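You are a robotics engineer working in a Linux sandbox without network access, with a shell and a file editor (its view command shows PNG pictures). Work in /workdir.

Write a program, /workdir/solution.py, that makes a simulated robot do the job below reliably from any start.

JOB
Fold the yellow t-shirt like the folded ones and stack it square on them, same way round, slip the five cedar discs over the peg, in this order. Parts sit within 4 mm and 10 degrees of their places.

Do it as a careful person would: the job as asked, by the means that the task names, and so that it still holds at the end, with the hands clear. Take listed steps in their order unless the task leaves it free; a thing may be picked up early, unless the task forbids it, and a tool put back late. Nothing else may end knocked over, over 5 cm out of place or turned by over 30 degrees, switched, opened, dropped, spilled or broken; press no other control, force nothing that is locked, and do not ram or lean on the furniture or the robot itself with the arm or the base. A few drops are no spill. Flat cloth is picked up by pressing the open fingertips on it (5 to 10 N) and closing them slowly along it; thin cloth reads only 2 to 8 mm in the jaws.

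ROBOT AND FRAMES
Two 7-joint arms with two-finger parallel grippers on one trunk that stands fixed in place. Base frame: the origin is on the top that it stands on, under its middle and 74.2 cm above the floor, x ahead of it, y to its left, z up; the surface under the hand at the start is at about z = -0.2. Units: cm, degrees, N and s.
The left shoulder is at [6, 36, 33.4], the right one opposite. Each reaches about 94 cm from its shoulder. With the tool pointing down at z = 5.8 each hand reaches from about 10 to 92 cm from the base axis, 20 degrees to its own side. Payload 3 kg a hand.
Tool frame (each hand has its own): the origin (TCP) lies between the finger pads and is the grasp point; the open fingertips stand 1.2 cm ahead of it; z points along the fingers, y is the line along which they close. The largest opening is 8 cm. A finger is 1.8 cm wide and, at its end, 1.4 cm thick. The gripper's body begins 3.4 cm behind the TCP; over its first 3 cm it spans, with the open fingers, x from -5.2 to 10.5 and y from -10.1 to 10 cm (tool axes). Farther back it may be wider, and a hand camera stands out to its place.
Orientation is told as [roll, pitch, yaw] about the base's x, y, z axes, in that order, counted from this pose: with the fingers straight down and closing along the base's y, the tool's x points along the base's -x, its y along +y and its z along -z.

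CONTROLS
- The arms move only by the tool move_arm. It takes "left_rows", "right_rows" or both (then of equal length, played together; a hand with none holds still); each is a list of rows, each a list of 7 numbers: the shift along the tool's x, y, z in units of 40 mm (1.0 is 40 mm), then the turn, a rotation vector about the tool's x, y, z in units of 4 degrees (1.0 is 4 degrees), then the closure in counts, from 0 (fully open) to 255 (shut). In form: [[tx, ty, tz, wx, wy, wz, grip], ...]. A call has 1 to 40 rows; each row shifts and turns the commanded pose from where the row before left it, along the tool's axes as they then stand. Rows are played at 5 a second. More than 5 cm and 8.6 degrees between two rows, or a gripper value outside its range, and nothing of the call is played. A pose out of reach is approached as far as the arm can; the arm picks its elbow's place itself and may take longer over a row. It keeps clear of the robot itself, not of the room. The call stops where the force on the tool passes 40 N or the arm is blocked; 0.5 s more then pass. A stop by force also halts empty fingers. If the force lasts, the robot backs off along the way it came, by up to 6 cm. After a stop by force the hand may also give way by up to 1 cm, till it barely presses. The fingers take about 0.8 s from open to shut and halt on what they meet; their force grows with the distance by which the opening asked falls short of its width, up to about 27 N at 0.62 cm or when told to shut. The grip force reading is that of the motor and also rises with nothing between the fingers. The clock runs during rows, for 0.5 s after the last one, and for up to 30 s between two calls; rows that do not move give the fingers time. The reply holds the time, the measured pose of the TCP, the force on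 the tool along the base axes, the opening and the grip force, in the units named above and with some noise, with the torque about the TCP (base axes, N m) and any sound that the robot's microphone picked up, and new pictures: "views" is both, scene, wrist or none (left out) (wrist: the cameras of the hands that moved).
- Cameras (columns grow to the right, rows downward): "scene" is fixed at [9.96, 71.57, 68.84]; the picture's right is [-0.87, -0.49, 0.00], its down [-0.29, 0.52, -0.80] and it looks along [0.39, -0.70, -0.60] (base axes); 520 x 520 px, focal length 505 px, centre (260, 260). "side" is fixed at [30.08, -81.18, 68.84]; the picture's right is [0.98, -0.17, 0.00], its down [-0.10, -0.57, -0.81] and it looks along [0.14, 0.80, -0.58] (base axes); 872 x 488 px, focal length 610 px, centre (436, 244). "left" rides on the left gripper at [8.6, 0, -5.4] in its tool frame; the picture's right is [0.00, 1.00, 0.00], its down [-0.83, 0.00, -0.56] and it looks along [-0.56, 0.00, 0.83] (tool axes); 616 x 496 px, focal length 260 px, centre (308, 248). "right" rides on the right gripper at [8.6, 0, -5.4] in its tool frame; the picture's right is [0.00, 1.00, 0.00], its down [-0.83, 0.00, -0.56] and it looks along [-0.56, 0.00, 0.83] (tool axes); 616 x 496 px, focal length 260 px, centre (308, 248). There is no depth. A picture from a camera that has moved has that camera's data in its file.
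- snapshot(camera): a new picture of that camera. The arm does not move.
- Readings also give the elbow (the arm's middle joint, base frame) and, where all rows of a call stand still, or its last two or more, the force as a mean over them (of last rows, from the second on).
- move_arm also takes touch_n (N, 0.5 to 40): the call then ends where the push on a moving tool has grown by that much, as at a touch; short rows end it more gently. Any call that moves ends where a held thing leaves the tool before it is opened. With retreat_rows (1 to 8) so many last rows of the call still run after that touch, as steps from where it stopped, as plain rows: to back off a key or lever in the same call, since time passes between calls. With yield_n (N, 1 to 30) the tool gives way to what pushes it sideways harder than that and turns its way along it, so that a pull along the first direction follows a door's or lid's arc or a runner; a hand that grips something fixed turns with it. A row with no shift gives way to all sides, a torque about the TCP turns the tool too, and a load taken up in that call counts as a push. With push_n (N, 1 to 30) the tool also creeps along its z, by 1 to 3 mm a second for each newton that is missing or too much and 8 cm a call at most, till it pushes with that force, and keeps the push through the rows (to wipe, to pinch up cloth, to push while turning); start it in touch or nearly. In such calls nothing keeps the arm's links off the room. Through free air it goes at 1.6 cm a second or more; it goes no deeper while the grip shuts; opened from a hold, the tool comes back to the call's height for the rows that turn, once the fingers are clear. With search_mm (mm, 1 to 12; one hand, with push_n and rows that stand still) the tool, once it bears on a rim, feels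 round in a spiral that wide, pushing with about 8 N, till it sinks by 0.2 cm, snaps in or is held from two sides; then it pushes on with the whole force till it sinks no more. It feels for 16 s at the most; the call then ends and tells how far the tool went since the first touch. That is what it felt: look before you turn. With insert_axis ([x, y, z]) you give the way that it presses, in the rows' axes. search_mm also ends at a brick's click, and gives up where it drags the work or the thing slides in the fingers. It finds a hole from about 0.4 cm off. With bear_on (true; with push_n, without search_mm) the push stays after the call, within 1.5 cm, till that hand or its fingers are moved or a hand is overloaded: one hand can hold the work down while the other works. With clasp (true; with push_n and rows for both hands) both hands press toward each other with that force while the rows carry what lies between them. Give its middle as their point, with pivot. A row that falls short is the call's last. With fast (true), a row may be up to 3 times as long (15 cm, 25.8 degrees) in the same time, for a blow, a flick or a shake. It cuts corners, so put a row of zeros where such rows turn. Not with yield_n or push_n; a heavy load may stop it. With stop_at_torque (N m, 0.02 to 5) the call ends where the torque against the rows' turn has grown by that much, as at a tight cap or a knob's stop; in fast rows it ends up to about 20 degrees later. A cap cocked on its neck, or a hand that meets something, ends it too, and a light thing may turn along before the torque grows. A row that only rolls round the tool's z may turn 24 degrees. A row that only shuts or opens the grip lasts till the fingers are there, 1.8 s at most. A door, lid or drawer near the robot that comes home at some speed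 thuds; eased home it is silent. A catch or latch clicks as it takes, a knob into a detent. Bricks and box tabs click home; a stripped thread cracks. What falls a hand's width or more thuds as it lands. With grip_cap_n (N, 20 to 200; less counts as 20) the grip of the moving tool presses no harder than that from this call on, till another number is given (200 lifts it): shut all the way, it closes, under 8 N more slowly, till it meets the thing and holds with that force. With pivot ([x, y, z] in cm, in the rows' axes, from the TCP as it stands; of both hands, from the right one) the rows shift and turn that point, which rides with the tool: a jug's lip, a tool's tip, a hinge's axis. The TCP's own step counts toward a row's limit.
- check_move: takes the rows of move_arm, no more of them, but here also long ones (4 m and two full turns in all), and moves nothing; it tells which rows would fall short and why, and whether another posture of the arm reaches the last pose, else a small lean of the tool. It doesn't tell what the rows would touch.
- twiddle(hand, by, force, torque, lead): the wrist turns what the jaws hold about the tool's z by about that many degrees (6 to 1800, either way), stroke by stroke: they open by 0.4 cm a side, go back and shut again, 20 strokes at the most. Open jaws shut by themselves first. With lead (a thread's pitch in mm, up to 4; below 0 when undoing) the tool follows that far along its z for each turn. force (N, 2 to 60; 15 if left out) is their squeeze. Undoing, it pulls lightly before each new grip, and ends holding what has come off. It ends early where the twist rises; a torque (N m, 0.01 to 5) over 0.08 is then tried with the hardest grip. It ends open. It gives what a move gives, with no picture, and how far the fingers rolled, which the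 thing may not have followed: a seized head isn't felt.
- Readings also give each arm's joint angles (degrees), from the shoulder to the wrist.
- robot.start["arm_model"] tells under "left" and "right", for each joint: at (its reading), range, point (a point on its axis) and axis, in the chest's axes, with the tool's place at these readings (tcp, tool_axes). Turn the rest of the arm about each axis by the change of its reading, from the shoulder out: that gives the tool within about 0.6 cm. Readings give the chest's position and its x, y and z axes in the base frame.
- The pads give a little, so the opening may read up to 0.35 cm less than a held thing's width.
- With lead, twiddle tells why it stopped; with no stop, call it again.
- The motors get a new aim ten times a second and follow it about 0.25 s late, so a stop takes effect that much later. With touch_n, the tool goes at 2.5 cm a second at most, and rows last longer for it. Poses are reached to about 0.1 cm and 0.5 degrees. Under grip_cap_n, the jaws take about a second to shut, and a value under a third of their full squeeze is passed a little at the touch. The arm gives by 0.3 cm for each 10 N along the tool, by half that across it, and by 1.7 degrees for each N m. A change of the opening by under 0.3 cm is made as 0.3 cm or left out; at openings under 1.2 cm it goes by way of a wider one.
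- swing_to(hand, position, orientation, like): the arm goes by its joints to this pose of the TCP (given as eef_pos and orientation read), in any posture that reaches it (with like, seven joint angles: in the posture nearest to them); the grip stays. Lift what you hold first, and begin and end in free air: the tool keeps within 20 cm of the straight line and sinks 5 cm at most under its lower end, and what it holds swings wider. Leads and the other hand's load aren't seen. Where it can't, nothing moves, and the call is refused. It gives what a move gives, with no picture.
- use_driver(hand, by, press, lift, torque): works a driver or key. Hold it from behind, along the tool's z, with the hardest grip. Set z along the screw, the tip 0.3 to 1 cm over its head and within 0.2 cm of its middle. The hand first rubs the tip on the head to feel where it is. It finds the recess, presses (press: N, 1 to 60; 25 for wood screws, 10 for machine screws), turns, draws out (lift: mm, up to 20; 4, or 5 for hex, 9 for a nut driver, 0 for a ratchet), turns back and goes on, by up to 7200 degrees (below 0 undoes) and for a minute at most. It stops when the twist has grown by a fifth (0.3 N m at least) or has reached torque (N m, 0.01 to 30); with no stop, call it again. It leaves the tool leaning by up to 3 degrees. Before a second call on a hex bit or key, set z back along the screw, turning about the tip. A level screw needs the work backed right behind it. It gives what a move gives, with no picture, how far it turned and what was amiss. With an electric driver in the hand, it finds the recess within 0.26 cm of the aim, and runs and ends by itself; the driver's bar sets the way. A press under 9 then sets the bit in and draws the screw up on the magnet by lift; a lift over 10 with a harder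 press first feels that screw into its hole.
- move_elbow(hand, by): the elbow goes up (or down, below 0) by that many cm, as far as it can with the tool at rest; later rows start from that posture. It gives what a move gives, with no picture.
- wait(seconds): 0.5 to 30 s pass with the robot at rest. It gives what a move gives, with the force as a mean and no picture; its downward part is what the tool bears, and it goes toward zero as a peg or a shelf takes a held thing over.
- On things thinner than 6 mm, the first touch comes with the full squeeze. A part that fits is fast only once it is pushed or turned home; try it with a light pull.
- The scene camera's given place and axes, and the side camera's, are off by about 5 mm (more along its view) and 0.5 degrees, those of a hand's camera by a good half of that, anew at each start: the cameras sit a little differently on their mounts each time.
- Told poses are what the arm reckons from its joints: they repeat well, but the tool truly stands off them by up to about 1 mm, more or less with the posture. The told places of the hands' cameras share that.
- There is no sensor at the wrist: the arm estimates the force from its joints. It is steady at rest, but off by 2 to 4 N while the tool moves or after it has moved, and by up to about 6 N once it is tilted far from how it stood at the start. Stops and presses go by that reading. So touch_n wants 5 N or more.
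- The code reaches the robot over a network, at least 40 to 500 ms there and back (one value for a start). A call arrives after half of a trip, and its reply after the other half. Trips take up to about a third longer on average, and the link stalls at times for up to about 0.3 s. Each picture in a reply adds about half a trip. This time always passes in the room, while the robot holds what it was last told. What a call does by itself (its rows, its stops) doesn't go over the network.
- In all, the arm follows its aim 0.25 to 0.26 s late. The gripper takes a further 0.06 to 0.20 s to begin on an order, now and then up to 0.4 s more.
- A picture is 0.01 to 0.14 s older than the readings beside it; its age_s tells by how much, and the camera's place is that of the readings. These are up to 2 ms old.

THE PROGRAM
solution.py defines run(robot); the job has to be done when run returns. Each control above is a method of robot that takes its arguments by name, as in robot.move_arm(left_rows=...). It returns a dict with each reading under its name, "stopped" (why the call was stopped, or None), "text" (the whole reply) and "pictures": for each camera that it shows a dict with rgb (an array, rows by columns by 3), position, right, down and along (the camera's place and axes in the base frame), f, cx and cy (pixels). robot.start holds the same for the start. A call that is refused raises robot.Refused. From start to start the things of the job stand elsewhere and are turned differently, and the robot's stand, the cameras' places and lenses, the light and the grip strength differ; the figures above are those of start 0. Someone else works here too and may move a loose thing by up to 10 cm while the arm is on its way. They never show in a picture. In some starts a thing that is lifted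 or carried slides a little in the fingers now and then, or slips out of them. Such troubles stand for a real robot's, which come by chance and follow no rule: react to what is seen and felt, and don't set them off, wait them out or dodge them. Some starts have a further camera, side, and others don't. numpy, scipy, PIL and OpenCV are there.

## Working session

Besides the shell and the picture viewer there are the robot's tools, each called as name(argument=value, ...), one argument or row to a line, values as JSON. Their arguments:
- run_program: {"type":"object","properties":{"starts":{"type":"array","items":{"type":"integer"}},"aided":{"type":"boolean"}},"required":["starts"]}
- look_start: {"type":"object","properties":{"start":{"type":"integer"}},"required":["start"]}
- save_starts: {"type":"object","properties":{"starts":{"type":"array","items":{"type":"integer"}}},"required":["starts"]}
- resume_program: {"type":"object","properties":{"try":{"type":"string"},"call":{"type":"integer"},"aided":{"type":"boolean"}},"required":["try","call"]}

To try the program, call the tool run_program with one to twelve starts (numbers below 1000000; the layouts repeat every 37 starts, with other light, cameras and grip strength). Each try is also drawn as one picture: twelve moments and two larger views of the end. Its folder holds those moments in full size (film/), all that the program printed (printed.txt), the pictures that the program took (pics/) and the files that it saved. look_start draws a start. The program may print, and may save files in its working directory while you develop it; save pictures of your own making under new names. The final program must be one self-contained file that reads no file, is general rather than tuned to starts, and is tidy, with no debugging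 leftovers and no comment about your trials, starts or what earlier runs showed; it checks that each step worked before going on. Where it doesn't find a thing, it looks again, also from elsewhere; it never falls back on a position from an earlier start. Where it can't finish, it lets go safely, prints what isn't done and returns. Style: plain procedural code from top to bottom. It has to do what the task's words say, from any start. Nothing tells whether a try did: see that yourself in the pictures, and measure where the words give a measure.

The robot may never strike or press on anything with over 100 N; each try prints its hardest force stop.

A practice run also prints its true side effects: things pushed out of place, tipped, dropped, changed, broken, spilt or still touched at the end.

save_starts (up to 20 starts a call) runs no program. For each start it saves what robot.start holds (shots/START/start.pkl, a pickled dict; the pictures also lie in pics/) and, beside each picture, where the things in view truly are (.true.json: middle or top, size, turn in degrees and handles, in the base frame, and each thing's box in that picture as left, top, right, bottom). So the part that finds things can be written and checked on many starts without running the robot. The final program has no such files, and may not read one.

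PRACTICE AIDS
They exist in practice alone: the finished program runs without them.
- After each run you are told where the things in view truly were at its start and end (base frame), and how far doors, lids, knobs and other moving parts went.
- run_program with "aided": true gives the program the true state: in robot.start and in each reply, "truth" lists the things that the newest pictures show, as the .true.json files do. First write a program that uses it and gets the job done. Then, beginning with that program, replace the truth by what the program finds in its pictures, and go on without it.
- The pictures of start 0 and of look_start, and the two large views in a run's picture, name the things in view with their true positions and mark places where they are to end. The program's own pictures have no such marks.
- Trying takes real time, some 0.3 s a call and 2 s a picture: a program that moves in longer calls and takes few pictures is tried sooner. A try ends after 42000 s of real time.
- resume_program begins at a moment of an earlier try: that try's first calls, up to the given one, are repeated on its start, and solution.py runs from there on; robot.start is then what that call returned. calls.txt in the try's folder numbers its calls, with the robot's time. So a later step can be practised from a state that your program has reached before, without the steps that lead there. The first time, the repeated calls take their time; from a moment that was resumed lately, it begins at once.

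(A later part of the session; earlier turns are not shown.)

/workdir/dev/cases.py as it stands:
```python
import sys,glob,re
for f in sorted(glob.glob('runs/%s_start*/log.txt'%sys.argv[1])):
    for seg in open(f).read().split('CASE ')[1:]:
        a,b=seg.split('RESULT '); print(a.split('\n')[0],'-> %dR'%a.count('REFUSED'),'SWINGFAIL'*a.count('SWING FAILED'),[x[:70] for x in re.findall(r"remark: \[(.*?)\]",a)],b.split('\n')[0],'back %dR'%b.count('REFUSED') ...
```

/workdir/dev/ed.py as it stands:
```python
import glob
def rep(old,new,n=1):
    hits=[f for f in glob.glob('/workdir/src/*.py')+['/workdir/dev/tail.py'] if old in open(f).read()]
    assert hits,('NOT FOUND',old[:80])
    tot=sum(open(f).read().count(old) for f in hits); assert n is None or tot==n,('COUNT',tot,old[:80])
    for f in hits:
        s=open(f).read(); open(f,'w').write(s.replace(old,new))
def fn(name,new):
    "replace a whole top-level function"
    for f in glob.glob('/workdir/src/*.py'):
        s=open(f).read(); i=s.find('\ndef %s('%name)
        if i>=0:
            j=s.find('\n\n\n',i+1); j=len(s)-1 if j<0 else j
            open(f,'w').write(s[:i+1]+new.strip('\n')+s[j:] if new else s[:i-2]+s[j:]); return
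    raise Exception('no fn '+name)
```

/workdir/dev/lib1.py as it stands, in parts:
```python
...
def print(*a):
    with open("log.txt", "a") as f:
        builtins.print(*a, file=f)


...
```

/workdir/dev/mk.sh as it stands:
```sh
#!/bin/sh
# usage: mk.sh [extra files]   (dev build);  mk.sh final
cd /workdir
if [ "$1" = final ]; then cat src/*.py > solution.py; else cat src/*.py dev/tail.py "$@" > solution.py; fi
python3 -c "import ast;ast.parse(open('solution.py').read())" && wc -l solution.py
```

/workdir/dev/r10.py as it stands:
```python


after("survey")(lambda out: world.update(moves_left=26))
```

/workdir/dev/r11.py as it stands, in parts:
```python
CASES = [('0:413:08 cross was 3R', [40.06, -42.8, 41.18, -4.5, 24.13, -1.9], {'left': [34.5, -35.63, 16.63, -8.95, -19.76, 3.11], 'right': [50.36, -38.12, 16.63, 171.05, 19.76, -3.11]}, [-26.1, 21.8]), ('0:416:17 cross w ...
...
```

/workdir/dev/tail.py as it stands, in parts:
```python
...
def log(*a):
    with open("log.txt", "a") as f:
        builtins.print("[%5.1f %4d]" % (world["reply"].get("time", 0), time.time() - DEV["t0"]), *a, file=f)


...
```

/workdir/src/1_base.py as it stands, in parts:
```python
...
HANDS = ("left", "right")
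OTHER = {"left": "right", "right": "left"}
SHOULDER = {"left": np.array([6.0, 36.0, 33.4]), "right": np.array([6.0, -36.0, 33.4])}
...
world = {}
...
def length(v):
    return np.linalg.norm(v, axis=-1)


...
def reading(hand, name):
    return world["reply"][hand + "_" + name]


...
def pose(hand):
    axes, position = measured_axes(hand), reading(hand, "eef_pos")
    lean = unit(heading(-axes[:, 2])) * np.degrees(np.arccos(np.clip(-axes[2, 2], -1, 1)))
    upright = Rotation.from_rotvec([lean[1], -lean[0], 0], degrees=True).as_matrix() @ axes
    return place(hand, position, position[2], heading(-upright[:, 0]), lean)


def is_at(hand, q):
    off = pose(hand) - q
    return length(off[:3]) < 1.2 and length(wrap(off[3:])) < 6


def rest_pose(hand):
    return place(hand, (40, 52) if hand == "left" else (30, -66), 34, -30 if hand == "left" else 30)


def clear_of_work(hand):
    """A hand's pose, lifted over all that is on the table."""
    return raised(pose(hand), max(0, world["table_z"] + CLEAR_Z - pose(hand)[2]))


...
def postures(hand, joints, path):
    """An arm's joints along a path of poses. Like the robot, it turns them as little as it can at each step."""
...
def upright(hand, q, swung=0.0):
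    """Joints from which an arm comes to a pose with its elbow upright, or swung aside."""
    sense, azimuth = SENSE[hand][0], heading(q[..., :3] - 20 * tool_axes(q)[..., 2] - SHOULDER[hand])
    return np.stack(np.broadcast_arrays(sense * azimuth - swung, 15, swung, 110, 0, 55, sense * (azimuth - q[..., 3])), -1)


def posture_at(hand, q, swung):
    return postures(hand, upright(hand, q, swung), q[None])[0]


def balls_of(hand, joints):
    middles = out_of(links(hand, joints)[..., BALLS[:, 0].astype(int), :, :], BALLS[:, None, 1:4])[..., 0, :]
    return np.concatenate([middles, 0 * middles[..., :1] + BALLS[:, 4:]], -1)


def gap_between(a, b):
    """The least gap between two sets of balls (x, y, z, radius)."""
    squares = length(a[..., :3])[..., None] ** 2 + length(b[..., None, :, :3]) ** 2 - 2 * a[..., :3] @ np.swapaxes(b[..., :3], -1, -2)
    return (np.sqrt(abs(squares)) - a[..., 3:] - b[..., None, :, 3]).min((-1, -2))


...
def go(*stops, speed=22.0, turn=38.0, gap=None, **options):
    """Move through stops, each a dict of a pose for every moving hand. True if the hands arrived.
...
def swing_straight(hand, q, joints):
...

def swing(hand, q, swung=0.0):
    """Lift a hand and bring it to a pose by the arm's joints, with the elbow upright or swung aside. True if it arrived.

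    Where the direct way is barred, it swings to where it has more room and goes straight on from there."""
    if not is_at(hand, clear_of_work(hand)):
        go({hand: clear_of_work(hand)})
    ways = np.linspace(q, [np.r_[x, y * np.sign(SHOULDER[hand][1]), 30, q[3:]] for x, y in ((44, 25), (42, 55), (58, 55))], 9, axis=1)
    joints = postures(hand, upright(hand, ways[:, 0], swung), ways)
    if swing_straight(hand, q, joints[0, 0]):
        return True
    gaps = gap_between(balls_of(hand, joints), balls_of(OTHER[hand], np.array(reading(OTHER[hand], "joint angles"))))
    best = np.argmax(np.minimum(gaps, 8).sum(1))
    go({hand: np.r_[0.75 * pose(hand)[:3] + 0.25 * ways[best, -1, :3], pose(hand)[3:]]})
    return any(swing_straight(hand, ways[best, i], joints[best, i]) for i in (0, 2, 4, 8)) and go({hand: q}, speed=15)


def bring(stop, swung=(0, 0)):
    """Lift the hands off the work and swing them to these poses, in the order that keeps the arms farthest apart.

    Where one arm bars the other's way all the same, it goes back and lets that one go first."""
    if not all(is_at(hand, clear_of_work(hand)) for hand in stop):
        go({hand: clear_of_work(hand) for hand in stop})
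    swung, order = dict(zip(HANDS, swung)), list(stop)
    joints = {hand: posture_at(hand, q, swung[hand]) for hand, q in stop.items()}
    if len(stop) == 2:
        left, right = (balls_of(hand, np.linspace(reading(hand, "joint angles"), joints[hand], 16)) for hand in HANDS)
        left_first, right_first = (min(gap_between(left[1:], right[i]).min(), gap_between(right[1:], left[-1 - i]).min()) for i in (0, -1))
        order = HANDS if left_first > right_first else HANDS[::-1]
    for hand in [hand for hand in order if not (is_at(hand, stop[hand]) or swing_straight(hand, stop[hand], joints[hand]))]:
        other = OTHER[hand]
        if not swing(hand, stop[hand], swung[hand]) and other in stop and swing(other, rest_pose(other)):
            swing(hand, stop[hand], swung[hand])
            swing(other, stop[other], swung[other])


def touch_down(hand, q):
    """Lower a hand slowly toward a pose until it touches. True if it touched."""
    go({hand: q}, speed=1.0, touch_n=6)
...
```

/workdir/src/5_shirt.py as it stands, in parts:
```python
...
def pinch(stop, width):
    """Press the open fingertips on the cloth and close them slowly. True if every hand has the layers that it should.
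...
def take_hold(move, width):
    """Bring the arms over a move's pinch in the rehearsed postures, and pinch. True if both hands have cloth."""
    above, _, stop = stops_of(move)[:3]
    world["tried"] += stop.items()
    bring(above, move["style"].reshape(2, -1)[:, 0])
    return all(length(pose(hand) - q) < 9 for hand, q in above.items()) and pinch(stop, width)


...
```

```bash
cd /workdir; for c in "1:24:08" "0:416:17"; do grep -h -A22 "CASE $c" runs/043_start*/log.txt | sed '/RESULT/q' | cut -c1-290 | sed 's/it found no way there; nothing moved/noway/'; done; cat > /tmp/t29.py <<'E'
exec(open('/workdir/dev/tchain.py').read().split("\nif __name")[0])
exec(open('/workdir/dev/r11.py').read()); world['table_z']=-.5
for name,view,A,sw in CASES:
    A={h:np.array(q) for h,q in A.items()}; sw=dict(zip(HANDS,sw)); J={h:posture_at(h,A[h],sw[h]) for h in HANDS}; print(name,A['left'][[0,1,3]].round(),A['right'][[0,1,3]].round(),list(sw.values()))
    if 'cross' not in name or 'FAIL' not in name: continue
    for hand in HANDS:
        q=A[hand]; ways = np.linspace(q, [np.r_[x, y * np.sign(SHOULDER[hand][1]), 30, q[3:]] for x, y in ((44, 25), (42, 55), (58, 55))], 9, axis=1)
        joints = postures(hand, upright(hand, ways[:, 0], sw[hand]), ways)
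        print('    ',hand,gap_between(balls_of(hand, joints), balls_of(OTHER[hand], J[OTHER[hand]]))[:,:6].round().astype(int).tolist())
E
python3 /tmp/t29.py
```

```text
[138.9   84] CASE 1:24:08 cross was 3R FAIL
[138.9   84]    REFUSED [32.3, -37.3, 16.8] [0.0, -20.0, -13.2] noway
[138.9   87]    swung r [-6, 0, 6, 0, -1, 0, 0]  
[144.2   87]    REFUSED [32.3, -37.3, 16.8] [0.0, -20.0, -13.2] noway
[145.7   88]    REFUSED [32.3, -37.3, 16.8] [0.0, -20.0, -13.2] noway
[153.6   92]    remark: ['stopped in row 6 (left hand): the arm was blocked (arm near the other arm)'] [8.01, 8.01] [[48, 46, 32, 83, -49, 55, 86], [-10, 5, 3, 137, 2, 58, -176]]
[153.6   92]    GO FAILED {'left': ([32.3, -37.3, 16.8, -13.2, -19.5, 4.6], [32.9, -33.9, 17.6, -13.0, -19.2, 4.2], -1.4, [21.1, 12.6, 50.4])}
[153.6   92]    SWING FAILED left [32.3, -37.3, 16.8, -13.2, -19.5, 4.6] -1.4 stopped in row 6 (left hand): the arm was blocked (arm near the other arm); the commanded pose is now the measured one
[153.6   93]    REFUSED [30.0, -66.0, 34.0] [0.0, 0.0, 30.0] noway
[155.1   93]    REFUSED [30.0, -66.0, 34.0] [0.0, 0.0, 30.0] noway
[155.1   94]    REFUSED [37.0, -63.2, 33.0] [0.0, 0.0, 30.0] noway
[155.1   94]    REFUSED [44.0, -60.5, 32.0] [0.0, 0.0, 30.0] noway
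[155.1   94]    REFUSED [58.0, -55.0, 30.0] [0.0, 0.0, 30.0] noway
[155.1   94]    SWING FAILED right [30.0, -66.0, 34.0, 30.0, 0.0, 0.0] 14.0 None
[155.1   94] RESULT [3.6, 5.4]
[  4.8    2] CASE 0:416:17 cross was 3R
[  4.8    3]    REFUSED [32.0, -37.8, 16.7] [-0.0, -20.0, -15.4] noway
[  4.8    5]    swung r [11, 0, -11, 0, 1, 0, -1]  
[  9.7    6]    REFUSED [32.0, -37.8, 16.7] [-0.0, -20.0, -15.4] noway
[ 10.7    6]    REFUSED [32.0, -37.8, 16.7] [-0.0, -20.0, -15.4] noway
[ 19.4   11]    remark: ['left hand short: row 8 (row 8: the arm would meet the other arm; short by 2.0 cm and 0.0 degrees)'] [8.01, 8.01] [[42, 54, 45, 78, -61, 61, 87], [-16, 4, 6, 138, 2, 58, -175]]
[ 20.2   12]    remark: ['left hand short: row 1 (row 1: the arm would meet the other arm; short by 2.0 cm and 0.0 degrees)'] [8.01, 8.01] [[42, 54, 45, 78, -61, 61, 87], [-16, 4, 6, 138, 2, 58, -175]]
[ 20.2   12]    GO FAILED {'left': ([32.0, -37.8, 16.7, -15.4, -19.3, 5.3], [32.3, -35.8, 16.9, -15.5, -19.2, 5.2], -1.6, [23.6, 12.2, 47.3])}
[ 20.2   12]    SWING FAILED left [32.0, -37.8, 16.7, -15.4, -19.3, 5.3] -1.6 None
[ 20.2   12]    REFUSED [30.0, -66.0, 34.0] [0.0, 0.0, 30.0] noway
[ 21.5   13]    REFUSED [30.0, -66.0, 34.0] [0.0, 0.0, 30.0] noway
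[ 21.5   13]    REFUSED [37.0, -63.2, 33.0] [0.0, 0.0, 30.0] noway
[ 21.5   13]    REFUSED [44.0, -60.5, 32.0] [0.0, 0.0, 30.0] noway
[ 21.5   13]    REFUSED [58.0, -55.0, 30.0] [0.0, 0.0, 30.0] noway
[ 21.5   13]    SWING FAILED right [30.0, -66.0, 34.0, 30.0, 0.0, 0.0] 14.0 None
[ 21.5   13] RESULT [2.0, 5.4]
0:413:08 cross was 3R [ 34. -36.  -9.] [ 50. -38. 171.] [-26.1, 21.8]
0:416:17 cross was 3R [ 32. -38. -15.] [ 47. -42. 165.] [-18.7, 15.8]
0:421:09 cross was 3R [  49.    5. -114.] [42. -9. 66.] [-25.8, 44.9]
0:431:15 cross was 4R FAIL [ 30. -38. -16.] [ 45. -43. 164.] [-12.9, 8.7]
     left [[2, 6, 10, 14, 18, 24], [2, 6, 12, 19, 28, 39], [2, 8, 14, 20, 30, 40]]
     right [[2, 2, 2, 3, 3, 3], [2, 2, 2, 2, 2, 2], [2, 2, 2, 2, 2, 2]]
0:431:21 cross was 4R FAIL [ 28. -38. -12.] [ 44. -42. 168.] [-14.8, -7.5]
     left [[2, 6, 10, 12, 16, 22], [2, 7, 13, 20, 29, 39], [2, 8, 12, 18, 28, 38]]
     right [[2, 2, 2, 2, 2, 2], [2, 2, 2, 2, 2, 2], [2, 2, 2, 2, 2, 2]]
0:431:23 was 3R [ 32. -36. -96.] [ 37. -70.  86.] [-2.9, 20.5]
0:431:25 was 3R FAIL [  8. -10.  -3.] [ 38. -27. 189.] [8.9, 25.3]
0:431:27 was 3R FAIL [  8. -10.  -3.] [ 39. -24. 133.] [18.8, 11.7]
0:435:09 cross was 3R [ 36. -36. -12.] [ 51. -39. 168.] [-25.0, 29.6]
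1:14:17 cross was 3R FAIL [ 31. -40. -18.] [ 46. -45. 162.] [-6.3, -1.7]
     left [[4, 8, 11, 15, 19, 25], [4, 8, 13, 20, 29, 39], [4, 10, 15, 22, 31, 42]]
     right [[4, 4, 4, 5, 5, 5], [4, 4, 4, 4, 4, 4], [4, 4, 4, 4, 4, 4]]
1:24:08 cross was 3R FAIL [ 32. -37. -13.] [ 48. -41. 167.] [-14.8, -3.9]
     left [[6, 9, 11, 14, 17, 23], [6, 10, 16, 22, 30, 40], [6, 9, 13, 19, 28, 39]]
     right [[6, 6, 6, 6, 6, 6], [6, 6, 6, 5, 5, 5], [6, 6, 6, 5, 5, 5]]
1:431:03 was 4R [ 34. -38. -94.] [ 39. -78.  92.] [6.5, 6.3]
1:431:08 cross was 3R [ 34. -38. -15.] [ 50. -42. 165.] [-13.4, 14.5]
2:448:04 was 3R [  51.  -28. -230.] [20. -8. -3.] [33.7, -37.9]
2:450:07 cross was 7R FAIL [ 37. -35. -11.] [ 53. -38. 169.] [-21.4, 28.3]
     left [[7, 9, 11, 14, 17, 22], [7, 11, 16, 22, 30, 40], [7, 9, 13, 19, 28, 38]]
     right [[7, 7, 6, 6, 5, 5], [7, 7, 6, 6, 6, 6], [7, 7, 7, 6, 6, 6]]
2:451:08 was 3R [ 28. -28. -20.] [ 63. -40. 160.] [0.5, -2.4]
2:453:08 cross was 3R [ 35. -38. -16.] [ 51. -42. 164.] [-18.7, 14.7]
2:454:08 cross was 3R [ 38. -36. -12.] [ 54. -39. 168.] [-20.8, 31.5]
```

```bash
cd /workdir; cat > /tmp/t30.py <<'E'
exec(open('/workdir/dev/tchain.py').read().split("\nif __name")[0])
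import re
exec(open('/workdir/dev/r11.py').read()); world['table_z']=-.5
def near(J):
    A=[balls_of(h,np.array(j,float)) for h,j in zip(HANDS,J)]
    G=length(A[0][:,None,:3]-A[1][None,:,:3])-A[0][:,3:]-A[1][:,3]
    return ' '.join('(%d,%d) %.1f'%(*np.unravel_index(k,G.shape),G.flat[k]) for k in np.argsort(G,None)[:3])
T=''.join(open(f).read() for f in glob.glob('runs/043_start*/log.txt'))
for name,view,A,sw in CASES:
    if 'cross' not in name: continue
    seg=T.split('CASE '+name)[1].split('RESULT')[0]; m=re.search(r'other arm.*(\[\[.*\]\])',seg)
    J=[posture_at(h,np.array(A[h]),s) for h,s in zip(HANDS,sw)]
    print(name,'plan',np.round(J).astype(int).tolist(),near(J))
    if m: print('       real',m[1],near(eval(m[1])))
E
python3 /tmp/t30.py
```

```text
0:413:08 cross was 3R plan [[91, 50, -27, 78, 3, 48, 63], [-26, 8, 22, 133, -1, 59, -173]] (16,4) 4.7 (15,14) 7.2 (17,4) 7.6
0:416:17 cross was 3R plan [[88, 50, -21, 75, -2, 47, 61], [-26, 4, 17, 138, 1, 58, -174]] (16,4) 2.9 (17,4) 5.8 (23,2) 6.4
       real [[42, 54, 45, 78, -61, 61, 87], [-16, 4, 6, 138, 2, 58, -175]] (15,14) 3.8 (15,15) 4.9 (23,2) 6.6
0:421:09 cross was 3R plan [[66, 13, -28, 130, -4, 41, -73], [-10, -3, 51, 154, 48, 14, -71]] (16,15) 7.7 (20,21) 8.2 (21,20) 8.2
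0:431:15 cross was 4R FAIL plan [[87, 48, -17, 76, -7, 47, 64], [-20, 1, 10, 142, 2, 58, -176]] (16,4) 2.1 (23,2) 4.3 (17,4) 5.0
       real [[38, 57, 53, 80, -68, 66, 89], [-11, 1, 0, 142, 2, 58, -175]] (15,14) 3.5 (15,15) 4.3 (23,2) 5.4
0:431:21 cross was 4R FAIL plan [[90, 49, -18, 75, -6, 50, 70], [-1, -2, -8, 145, 1, 57, -178]] (23,2) 2.2 (16,4) 2.4 (23,1) 3.2
       real [[35, 50, 52, 89, -65, 63, 96], [-6, -2, -2, 145, 1, 57, -178]] (15,14) 2.5 (15,15) 3.6 (23,2) 5.0
0:435:09 cross was 3R plan [[89, 50, -26, 77, 3, 47, 60], [-34, 10, 30, 131, -3, 60, -170]] (16,4) 5.1 (17,4) 7.7 (15,14) 7.8
1:14:17 cross was 3R FAIL plan [[82, 51, -11, 70, -11, 49, 64], [-12, 3, -1, 139, 2, 57, -176]] (16,4) 4.1 (23,2) 5.4 (23,1) 5.8
       real [[40, 59, 53, 75, -69, 65, 86], [-9, 3, -4, 139, 2, 58, -176]] (15,14) 3.9 (23,2) 5.6 (15,15) 5.6
1:24:08 cross was 3R FAIL plan [[86, 49, -18, 75, -5, 48, 65], [-4, 5, -3, 137, 3, 58, -176]] (16,4) 5.8 (23,2) 6.5 (15,14) 7.0
       real [[48, 46, 32, 83, -49, 55, 86], [-10, 5, 3, 137, 2, 58, -176]] (15,14) 3.6 (15,15) 5.1 (15,13) 7.3
1:431:08 cross was 3R plan [[84, 50, -17, 73, -6, 48, 63], [-24, 7, 15, 134, 1, 59, -174]] (16,4) 5.1 (15,14) 7.4 (17,6) 7.7
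       real [[40, 59, 51, 72, -67, 66, 86], [-23, 7, 15, 134, 0, 59, -174]] (15,14) 2.3 (15,15) 4.1 (15,13) 6.0
2:450:07 cross was 7R FAIL plan [[86, 49, -24, 78, 0, 46, 61], [-31, 13, 28, 128, -4, 61, -169]] (16,4) 6.7 (15,14) 7.8 (17,13) 8.5
2:453:08 cross was 3R plan [[85, 52, -21, 72, -1, 47, 58], [-24, 10, 15, 131, 0, 59, -172]] (16,4) 6.0 (15,14) 8.3 (17,6) 8.9
2:454:08 cross was 3R plan [[85, 51, -23, 74, 1, 47, 59], [-34, 15, 31, 125, -6, 61, -168]] (16,4) 7.4 (15,14) 8.1 (17,13) 8.2
```

```bash
cd /workdir; python3 - <<'E'
exec(open('dev/ed.py').read())
fn('swing','''
def swing(hand, q, swung=0.0):
    """Lift a hand and bring it to a pose by the arm's joints, with the elbow upright or swung aside. True if it arrived.

    Where the direct way is barred, it swings to where it has more room and goes straight on from there."""
    if not is_at(hand, clear_of_work(hand)):
        go({hand: clear_of_work(hand)})
    roomy = np.array([44, 0.7 * SHOULDER[hand][1], 30])
    way = np.linspace(q, np.r_[roomy, q[3:]], 9)
    joints = postures(hand, upright(hand, q, swung), way)
    if swing_straight(hand, q, joints[0]):
        return True
    go({hand: np.r_[0.75 * pose(hand)[:3] + 0.25 * roomy, pose(hand)[3:]]})
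    return any(swing_straight(hand, way[i], joints[i]) for i in (0, 2, 4, 8)) and go({hand: q}, speed=15)
''')
fn('bring','''
def bring(stop, swung=(0, 0)):
    """Lift the hands and swing them to these poses, in the order that keeps the arms farthest apart. True if they came near.

    Where one arm bars the other's way all the same, it goes back and lets that one go first."""
    if not all(is_at(hand, clear_of_work(hand)) for hand in stop):
        go({hand: clear_of_work(hand) for hand in stop})
    swung, order = dict(zip(HANDS, swung)), list(stop)
    joints = {hand: posture_at(hand, q, swung[hand]) for hand, q in stop.items()}
    if len(stop) == 2:
        left, right = (balls_of(hand, np.linspace(reading(hand, "joint angles"), joints[hand], 16)) for hand in HANDS)
        left_first, right_first = (min(gap_between(left[1:], right[i]).min(), gap_between(right[1:], left[-1 - i]).min()) for i in (0, -1))
        order = HANDS if left_first > right_first else HANDS[::-1]
    for hand in [hand for hand in order if not (is_at(hand, stop[hand]) or swing_straight(hand, stop[hand], joints[hand]))]:
        other = OTHER[hand]
        swing(hand, stop[hand], swung[hand])
        if other in stop and not is_near(hand, stop[hand]) and is_near(other, stop[other]) and swing(other, rest_pose(other)):
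            swing(hand, stop[hand], swung[hand])
            swing(other, stop[other], swung[other])
    return all(is_near(hand, q) for hand, q in stop.items())
''')
rep('''def rest_pose(hand):''','''def is_near(hand, q):
    return length(pose(hand) - q) < 9


def rest_pose(hand):''')
rep('''    bring(above, move["style"].reshape(2, -1)[:, 0])
    return all(length(pose(hand) - q) < 9 for hand, q in above.items()) and pinch(stop, width)''','''    return bring(above, move["style"].reshape(2, -1)[:, 0]) and pinch(stop, width)''')
E
dev/mk.sh dev/r11.py
```

```text
1853 solution.py
```

run_program(
  starts=[450,453],
  aided=true,
)

```text
start 450: the program ran to its end; ended at 220 s after 90 calls; force stops 0; side effects: none; picture: runs/044_start450/film.png
truly, at the start (base frame, cm): yellow t-shirt middle [35.0, -57.4, 2.6], its own corners (two of the hem, then the upper outer ends) [[31.6, -57.5, 0.4], [33.8, -58.9, -0.3], [37.8, -67.4, -0.3], [35.5, -47.1, -0.2]], the middle of its top edge [39.7, -57.2, -0.2], 22% lying open; cedar disc middle [11.7, -15.9, 1.2], turned 86.0 degrees; cedar disc middle [12.2, -9.3, 1.2], turned 86.0 degrees; cedar disc middle [12.7, -2.7, 1.2], turned 86.0 degrees; cedar disc middle [13.2, 3.9, 1.2], turned 86.0 degrees; cedar disc middle [13.6, 10.5, 1.2], turned 86.0 degrees; folded green t-shirt middle [40.7, 0.0, 3.5], turned 87.0 degrees; folded blue t-shirt middle [40.9, 0.8, 1.4], turned 85.0 degrees; washing board middle [36.7, 0.8, 4.4], turned 86.0 degrees
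truly, at the end (base frame, cm): yellow t-shirt middle [35.0, -57.4, 2.6], its own corners (two of the hem, then the upper outer ends) [[31.6, -57.5, 0.4], [33.8, -58.9, -0.3], [37.8, -67.4, -0.3], [35.5, -47.1, -0.2]], the middle of its top edge [39.7, -57.2, -0.2], 22% lying open; cedar disc middle [11.7, -15.9, 1.2], turned 86.0 degrees; cedar disc middle [12.2, -9.3, 1.2], turned 86.0 degrees; cedar disc middle [12.7, -2.7, 1.2], turned 86.0 degrees; cedar disc middle [13.2, 3.9, 1.2], turned 86.0 degrees; cedar disc middle [13.6, 10.5, 1.2], turned 86.0 degrees; slate holder middle [42.2, -55.3, -15.2], turned -94.0 degrees; folded green t-shirt middle [40.7, 0.0, 3.5], turned 87.0 degrees; folded blue t-shirt middle [40.9, 0.8, 1.4], turned 85.0 degrees; washing board middle [36.7, 0.8, 4.4], turned 86.0 degrees; cedar board middle [12.7, -2.7, 0.0], turned 86.0 degrees

start 453: the program ran to its end; ended at 214 s after 103 calls; force stops 0; side effects: none; picture: runs/044_start453/film.png
truly, at the start (base frame, cm): yellow t-shirt middle [36.7, -63.5, 2.4], its own corners (two of the hem, then the upper outer ends) [[33.4, -64.3, 0.2], [35.9, -65.2, -0.5], [41.6, -72.7, -0.5], [35.0, -53.3, -0.5]], the middle of its top edge [41.2, -62.2, -0.4], 21% lying open; cedar disc middle [6.8, -15.6, 0.8], turned 154.0 degrees; cedar disc middle [12.0, -9.1, 1.0], turned 40.0 degrees; cedar disc middle [11.4, -2.9, 1.0], turned 85.0 degrees; cedar disc middle [13.8, -15.9, 0.7], turned 76.0 degrees; cedar disc middle [9.3, 12.1, 0.7], turned 129.0 degrees; folded green t-shirt middle [39.0, -2.6, 3.3], turned 85.0 degrees; folded blue t-shirt middle [39.2, -1.7, 1.2], turned 83.0 degrees; washing board middle [35.0, -1.7, 4.2], turned 84.0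 degrees; orange towel middle [48.5, 24.0, 1.9], its own corners [[49.7, 31.9, -0.1], [38.6, 23.1, 0.9], [57.0, 18.1, -0.3], [45.8, 30.3, 4.7]], 24% lying open
truly, at the end (base frame, cm): yellow t-shirt middle [36.7, -63.5, 2.4], its own corners (two of the hem, then the upper outer ends) [[33.4, -64.3, 0.2], [35.9, -65.2, -0.5], [41.6, -72.7, -0.5], [35.0, -53.3, -0.5]], the middle of its top edge [41.2, -62.2, -0.4], 21% lying open; cedar disc middle [6.8, -15.6, 0.8], turned 154.0 degrees; cedar disc middle [12.0, -9.1, 1.0], turned 40.0 degrees; cedar disc middle [11.4, -2.9, 1.0], turned 85.0 degrees; cedar disc middle [13.8, -15.9, 0.7], turned 76.0 degrees; cedar disc middle [9.3, 12.1, 0.7], turned 129.0 degrees; folded green t-shirt middle [39.0, -2.6, 3.3], turned 85.0 degrees; folded blue t-shirt middle [39.2, -1.7, 1.2], turned 83.0 degrees; washing board middle [35.0, -1.7, 4.2], turned 84.0 degrees; slate holder middle [38.9, -57.8, -15.4], turned -96.0 degrees
```

```bash
cd /workdir; python3 dev/cases.py 044 | sed 's/ \[\]//g; s/\[["'"'"'].*["'"'"']\]/{..}/' | cut -c1-150
```

```text
0:413:08 cross was 3R -> 3R  [0.2, 0.3] back 0R 
0:421:09 cross was 3R -> 3R  [0.1, 0.1] back 0R  {..}
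0:431:21 cross was 4R FAIL -> 3R SWINGFAIL {..} [6.4, 0.2] back 0R 
0:431:25 was 3R FAIL -> 3R SWINGFAIL {..} [2.5, 0.1] back 0R 
0:435:09 cross was 3R -> 3R  [0.3, 0.3] back 0R 
1:24:08 cross was 3R FAIL -> 3R SWINGFAIL {..}
1:431:08 cross was 3R -> 3R  {..} [1.0, 0.2] back 0R 
2:450:07 cross was 7R FAIL -> 8R SWINGFAIL [0.2, 0.2] back 0R 
2:453:08 cross was 3R -> 3R  [0.3, 0.1] back 0R 
0:416:17 cross was 3R -> 3R  {..}
0:431:15 cross was 4R FAIL -> 3R SWINGFAIL {..}
0:431:23 was 3R -> 8R SWINGFAIL [0.3, 0.1] back 0R 
0:431:27 was 3R FAIL -> 3R SWINGFAIL {..} [2.6, 0.2] back 0R 
1:14:17 cross was 3R FAIL -> 3R SWINGFAIL {..} [2.8, 0.1] back 1R 
1:431:03 was 4R -> 6R SWINGFAIL {..} [0.4, 0.3] back 0R 
2:448:04 was 3R -> 3R  [0.3, 0.1] back 0R  {..}
2:451:08 was 3R -> 3R  [0.3, 0.2] back 0R 
2:454:08 cross was 3R -> 3R  [0.2, 0.2] back 0R 
```

```bash
cd /workdir; grep -h RESULT runs/044_start*/log.txt | cut -c21- | tr '\n' ' '
dev/mk.sh dev/r10.py
```

```text
[0.2, 0.3] [0.1, 0.1] [6.4, 0.2] [2.5, 0.1] [0.3, 0.3] [3.8, 0.2] [1.0, 0.2] [0.2, 0.2] [0.3, 0.1] [1.0, 0.2] [2.8, 0.3] [0.3, 0.1] [2.6, 0.2] [2.8, 0.1] [0.4, 0.3] [0.3, 0.1] [0.3, 0.2] [0.2, 0.2] 1843 solution.py
```

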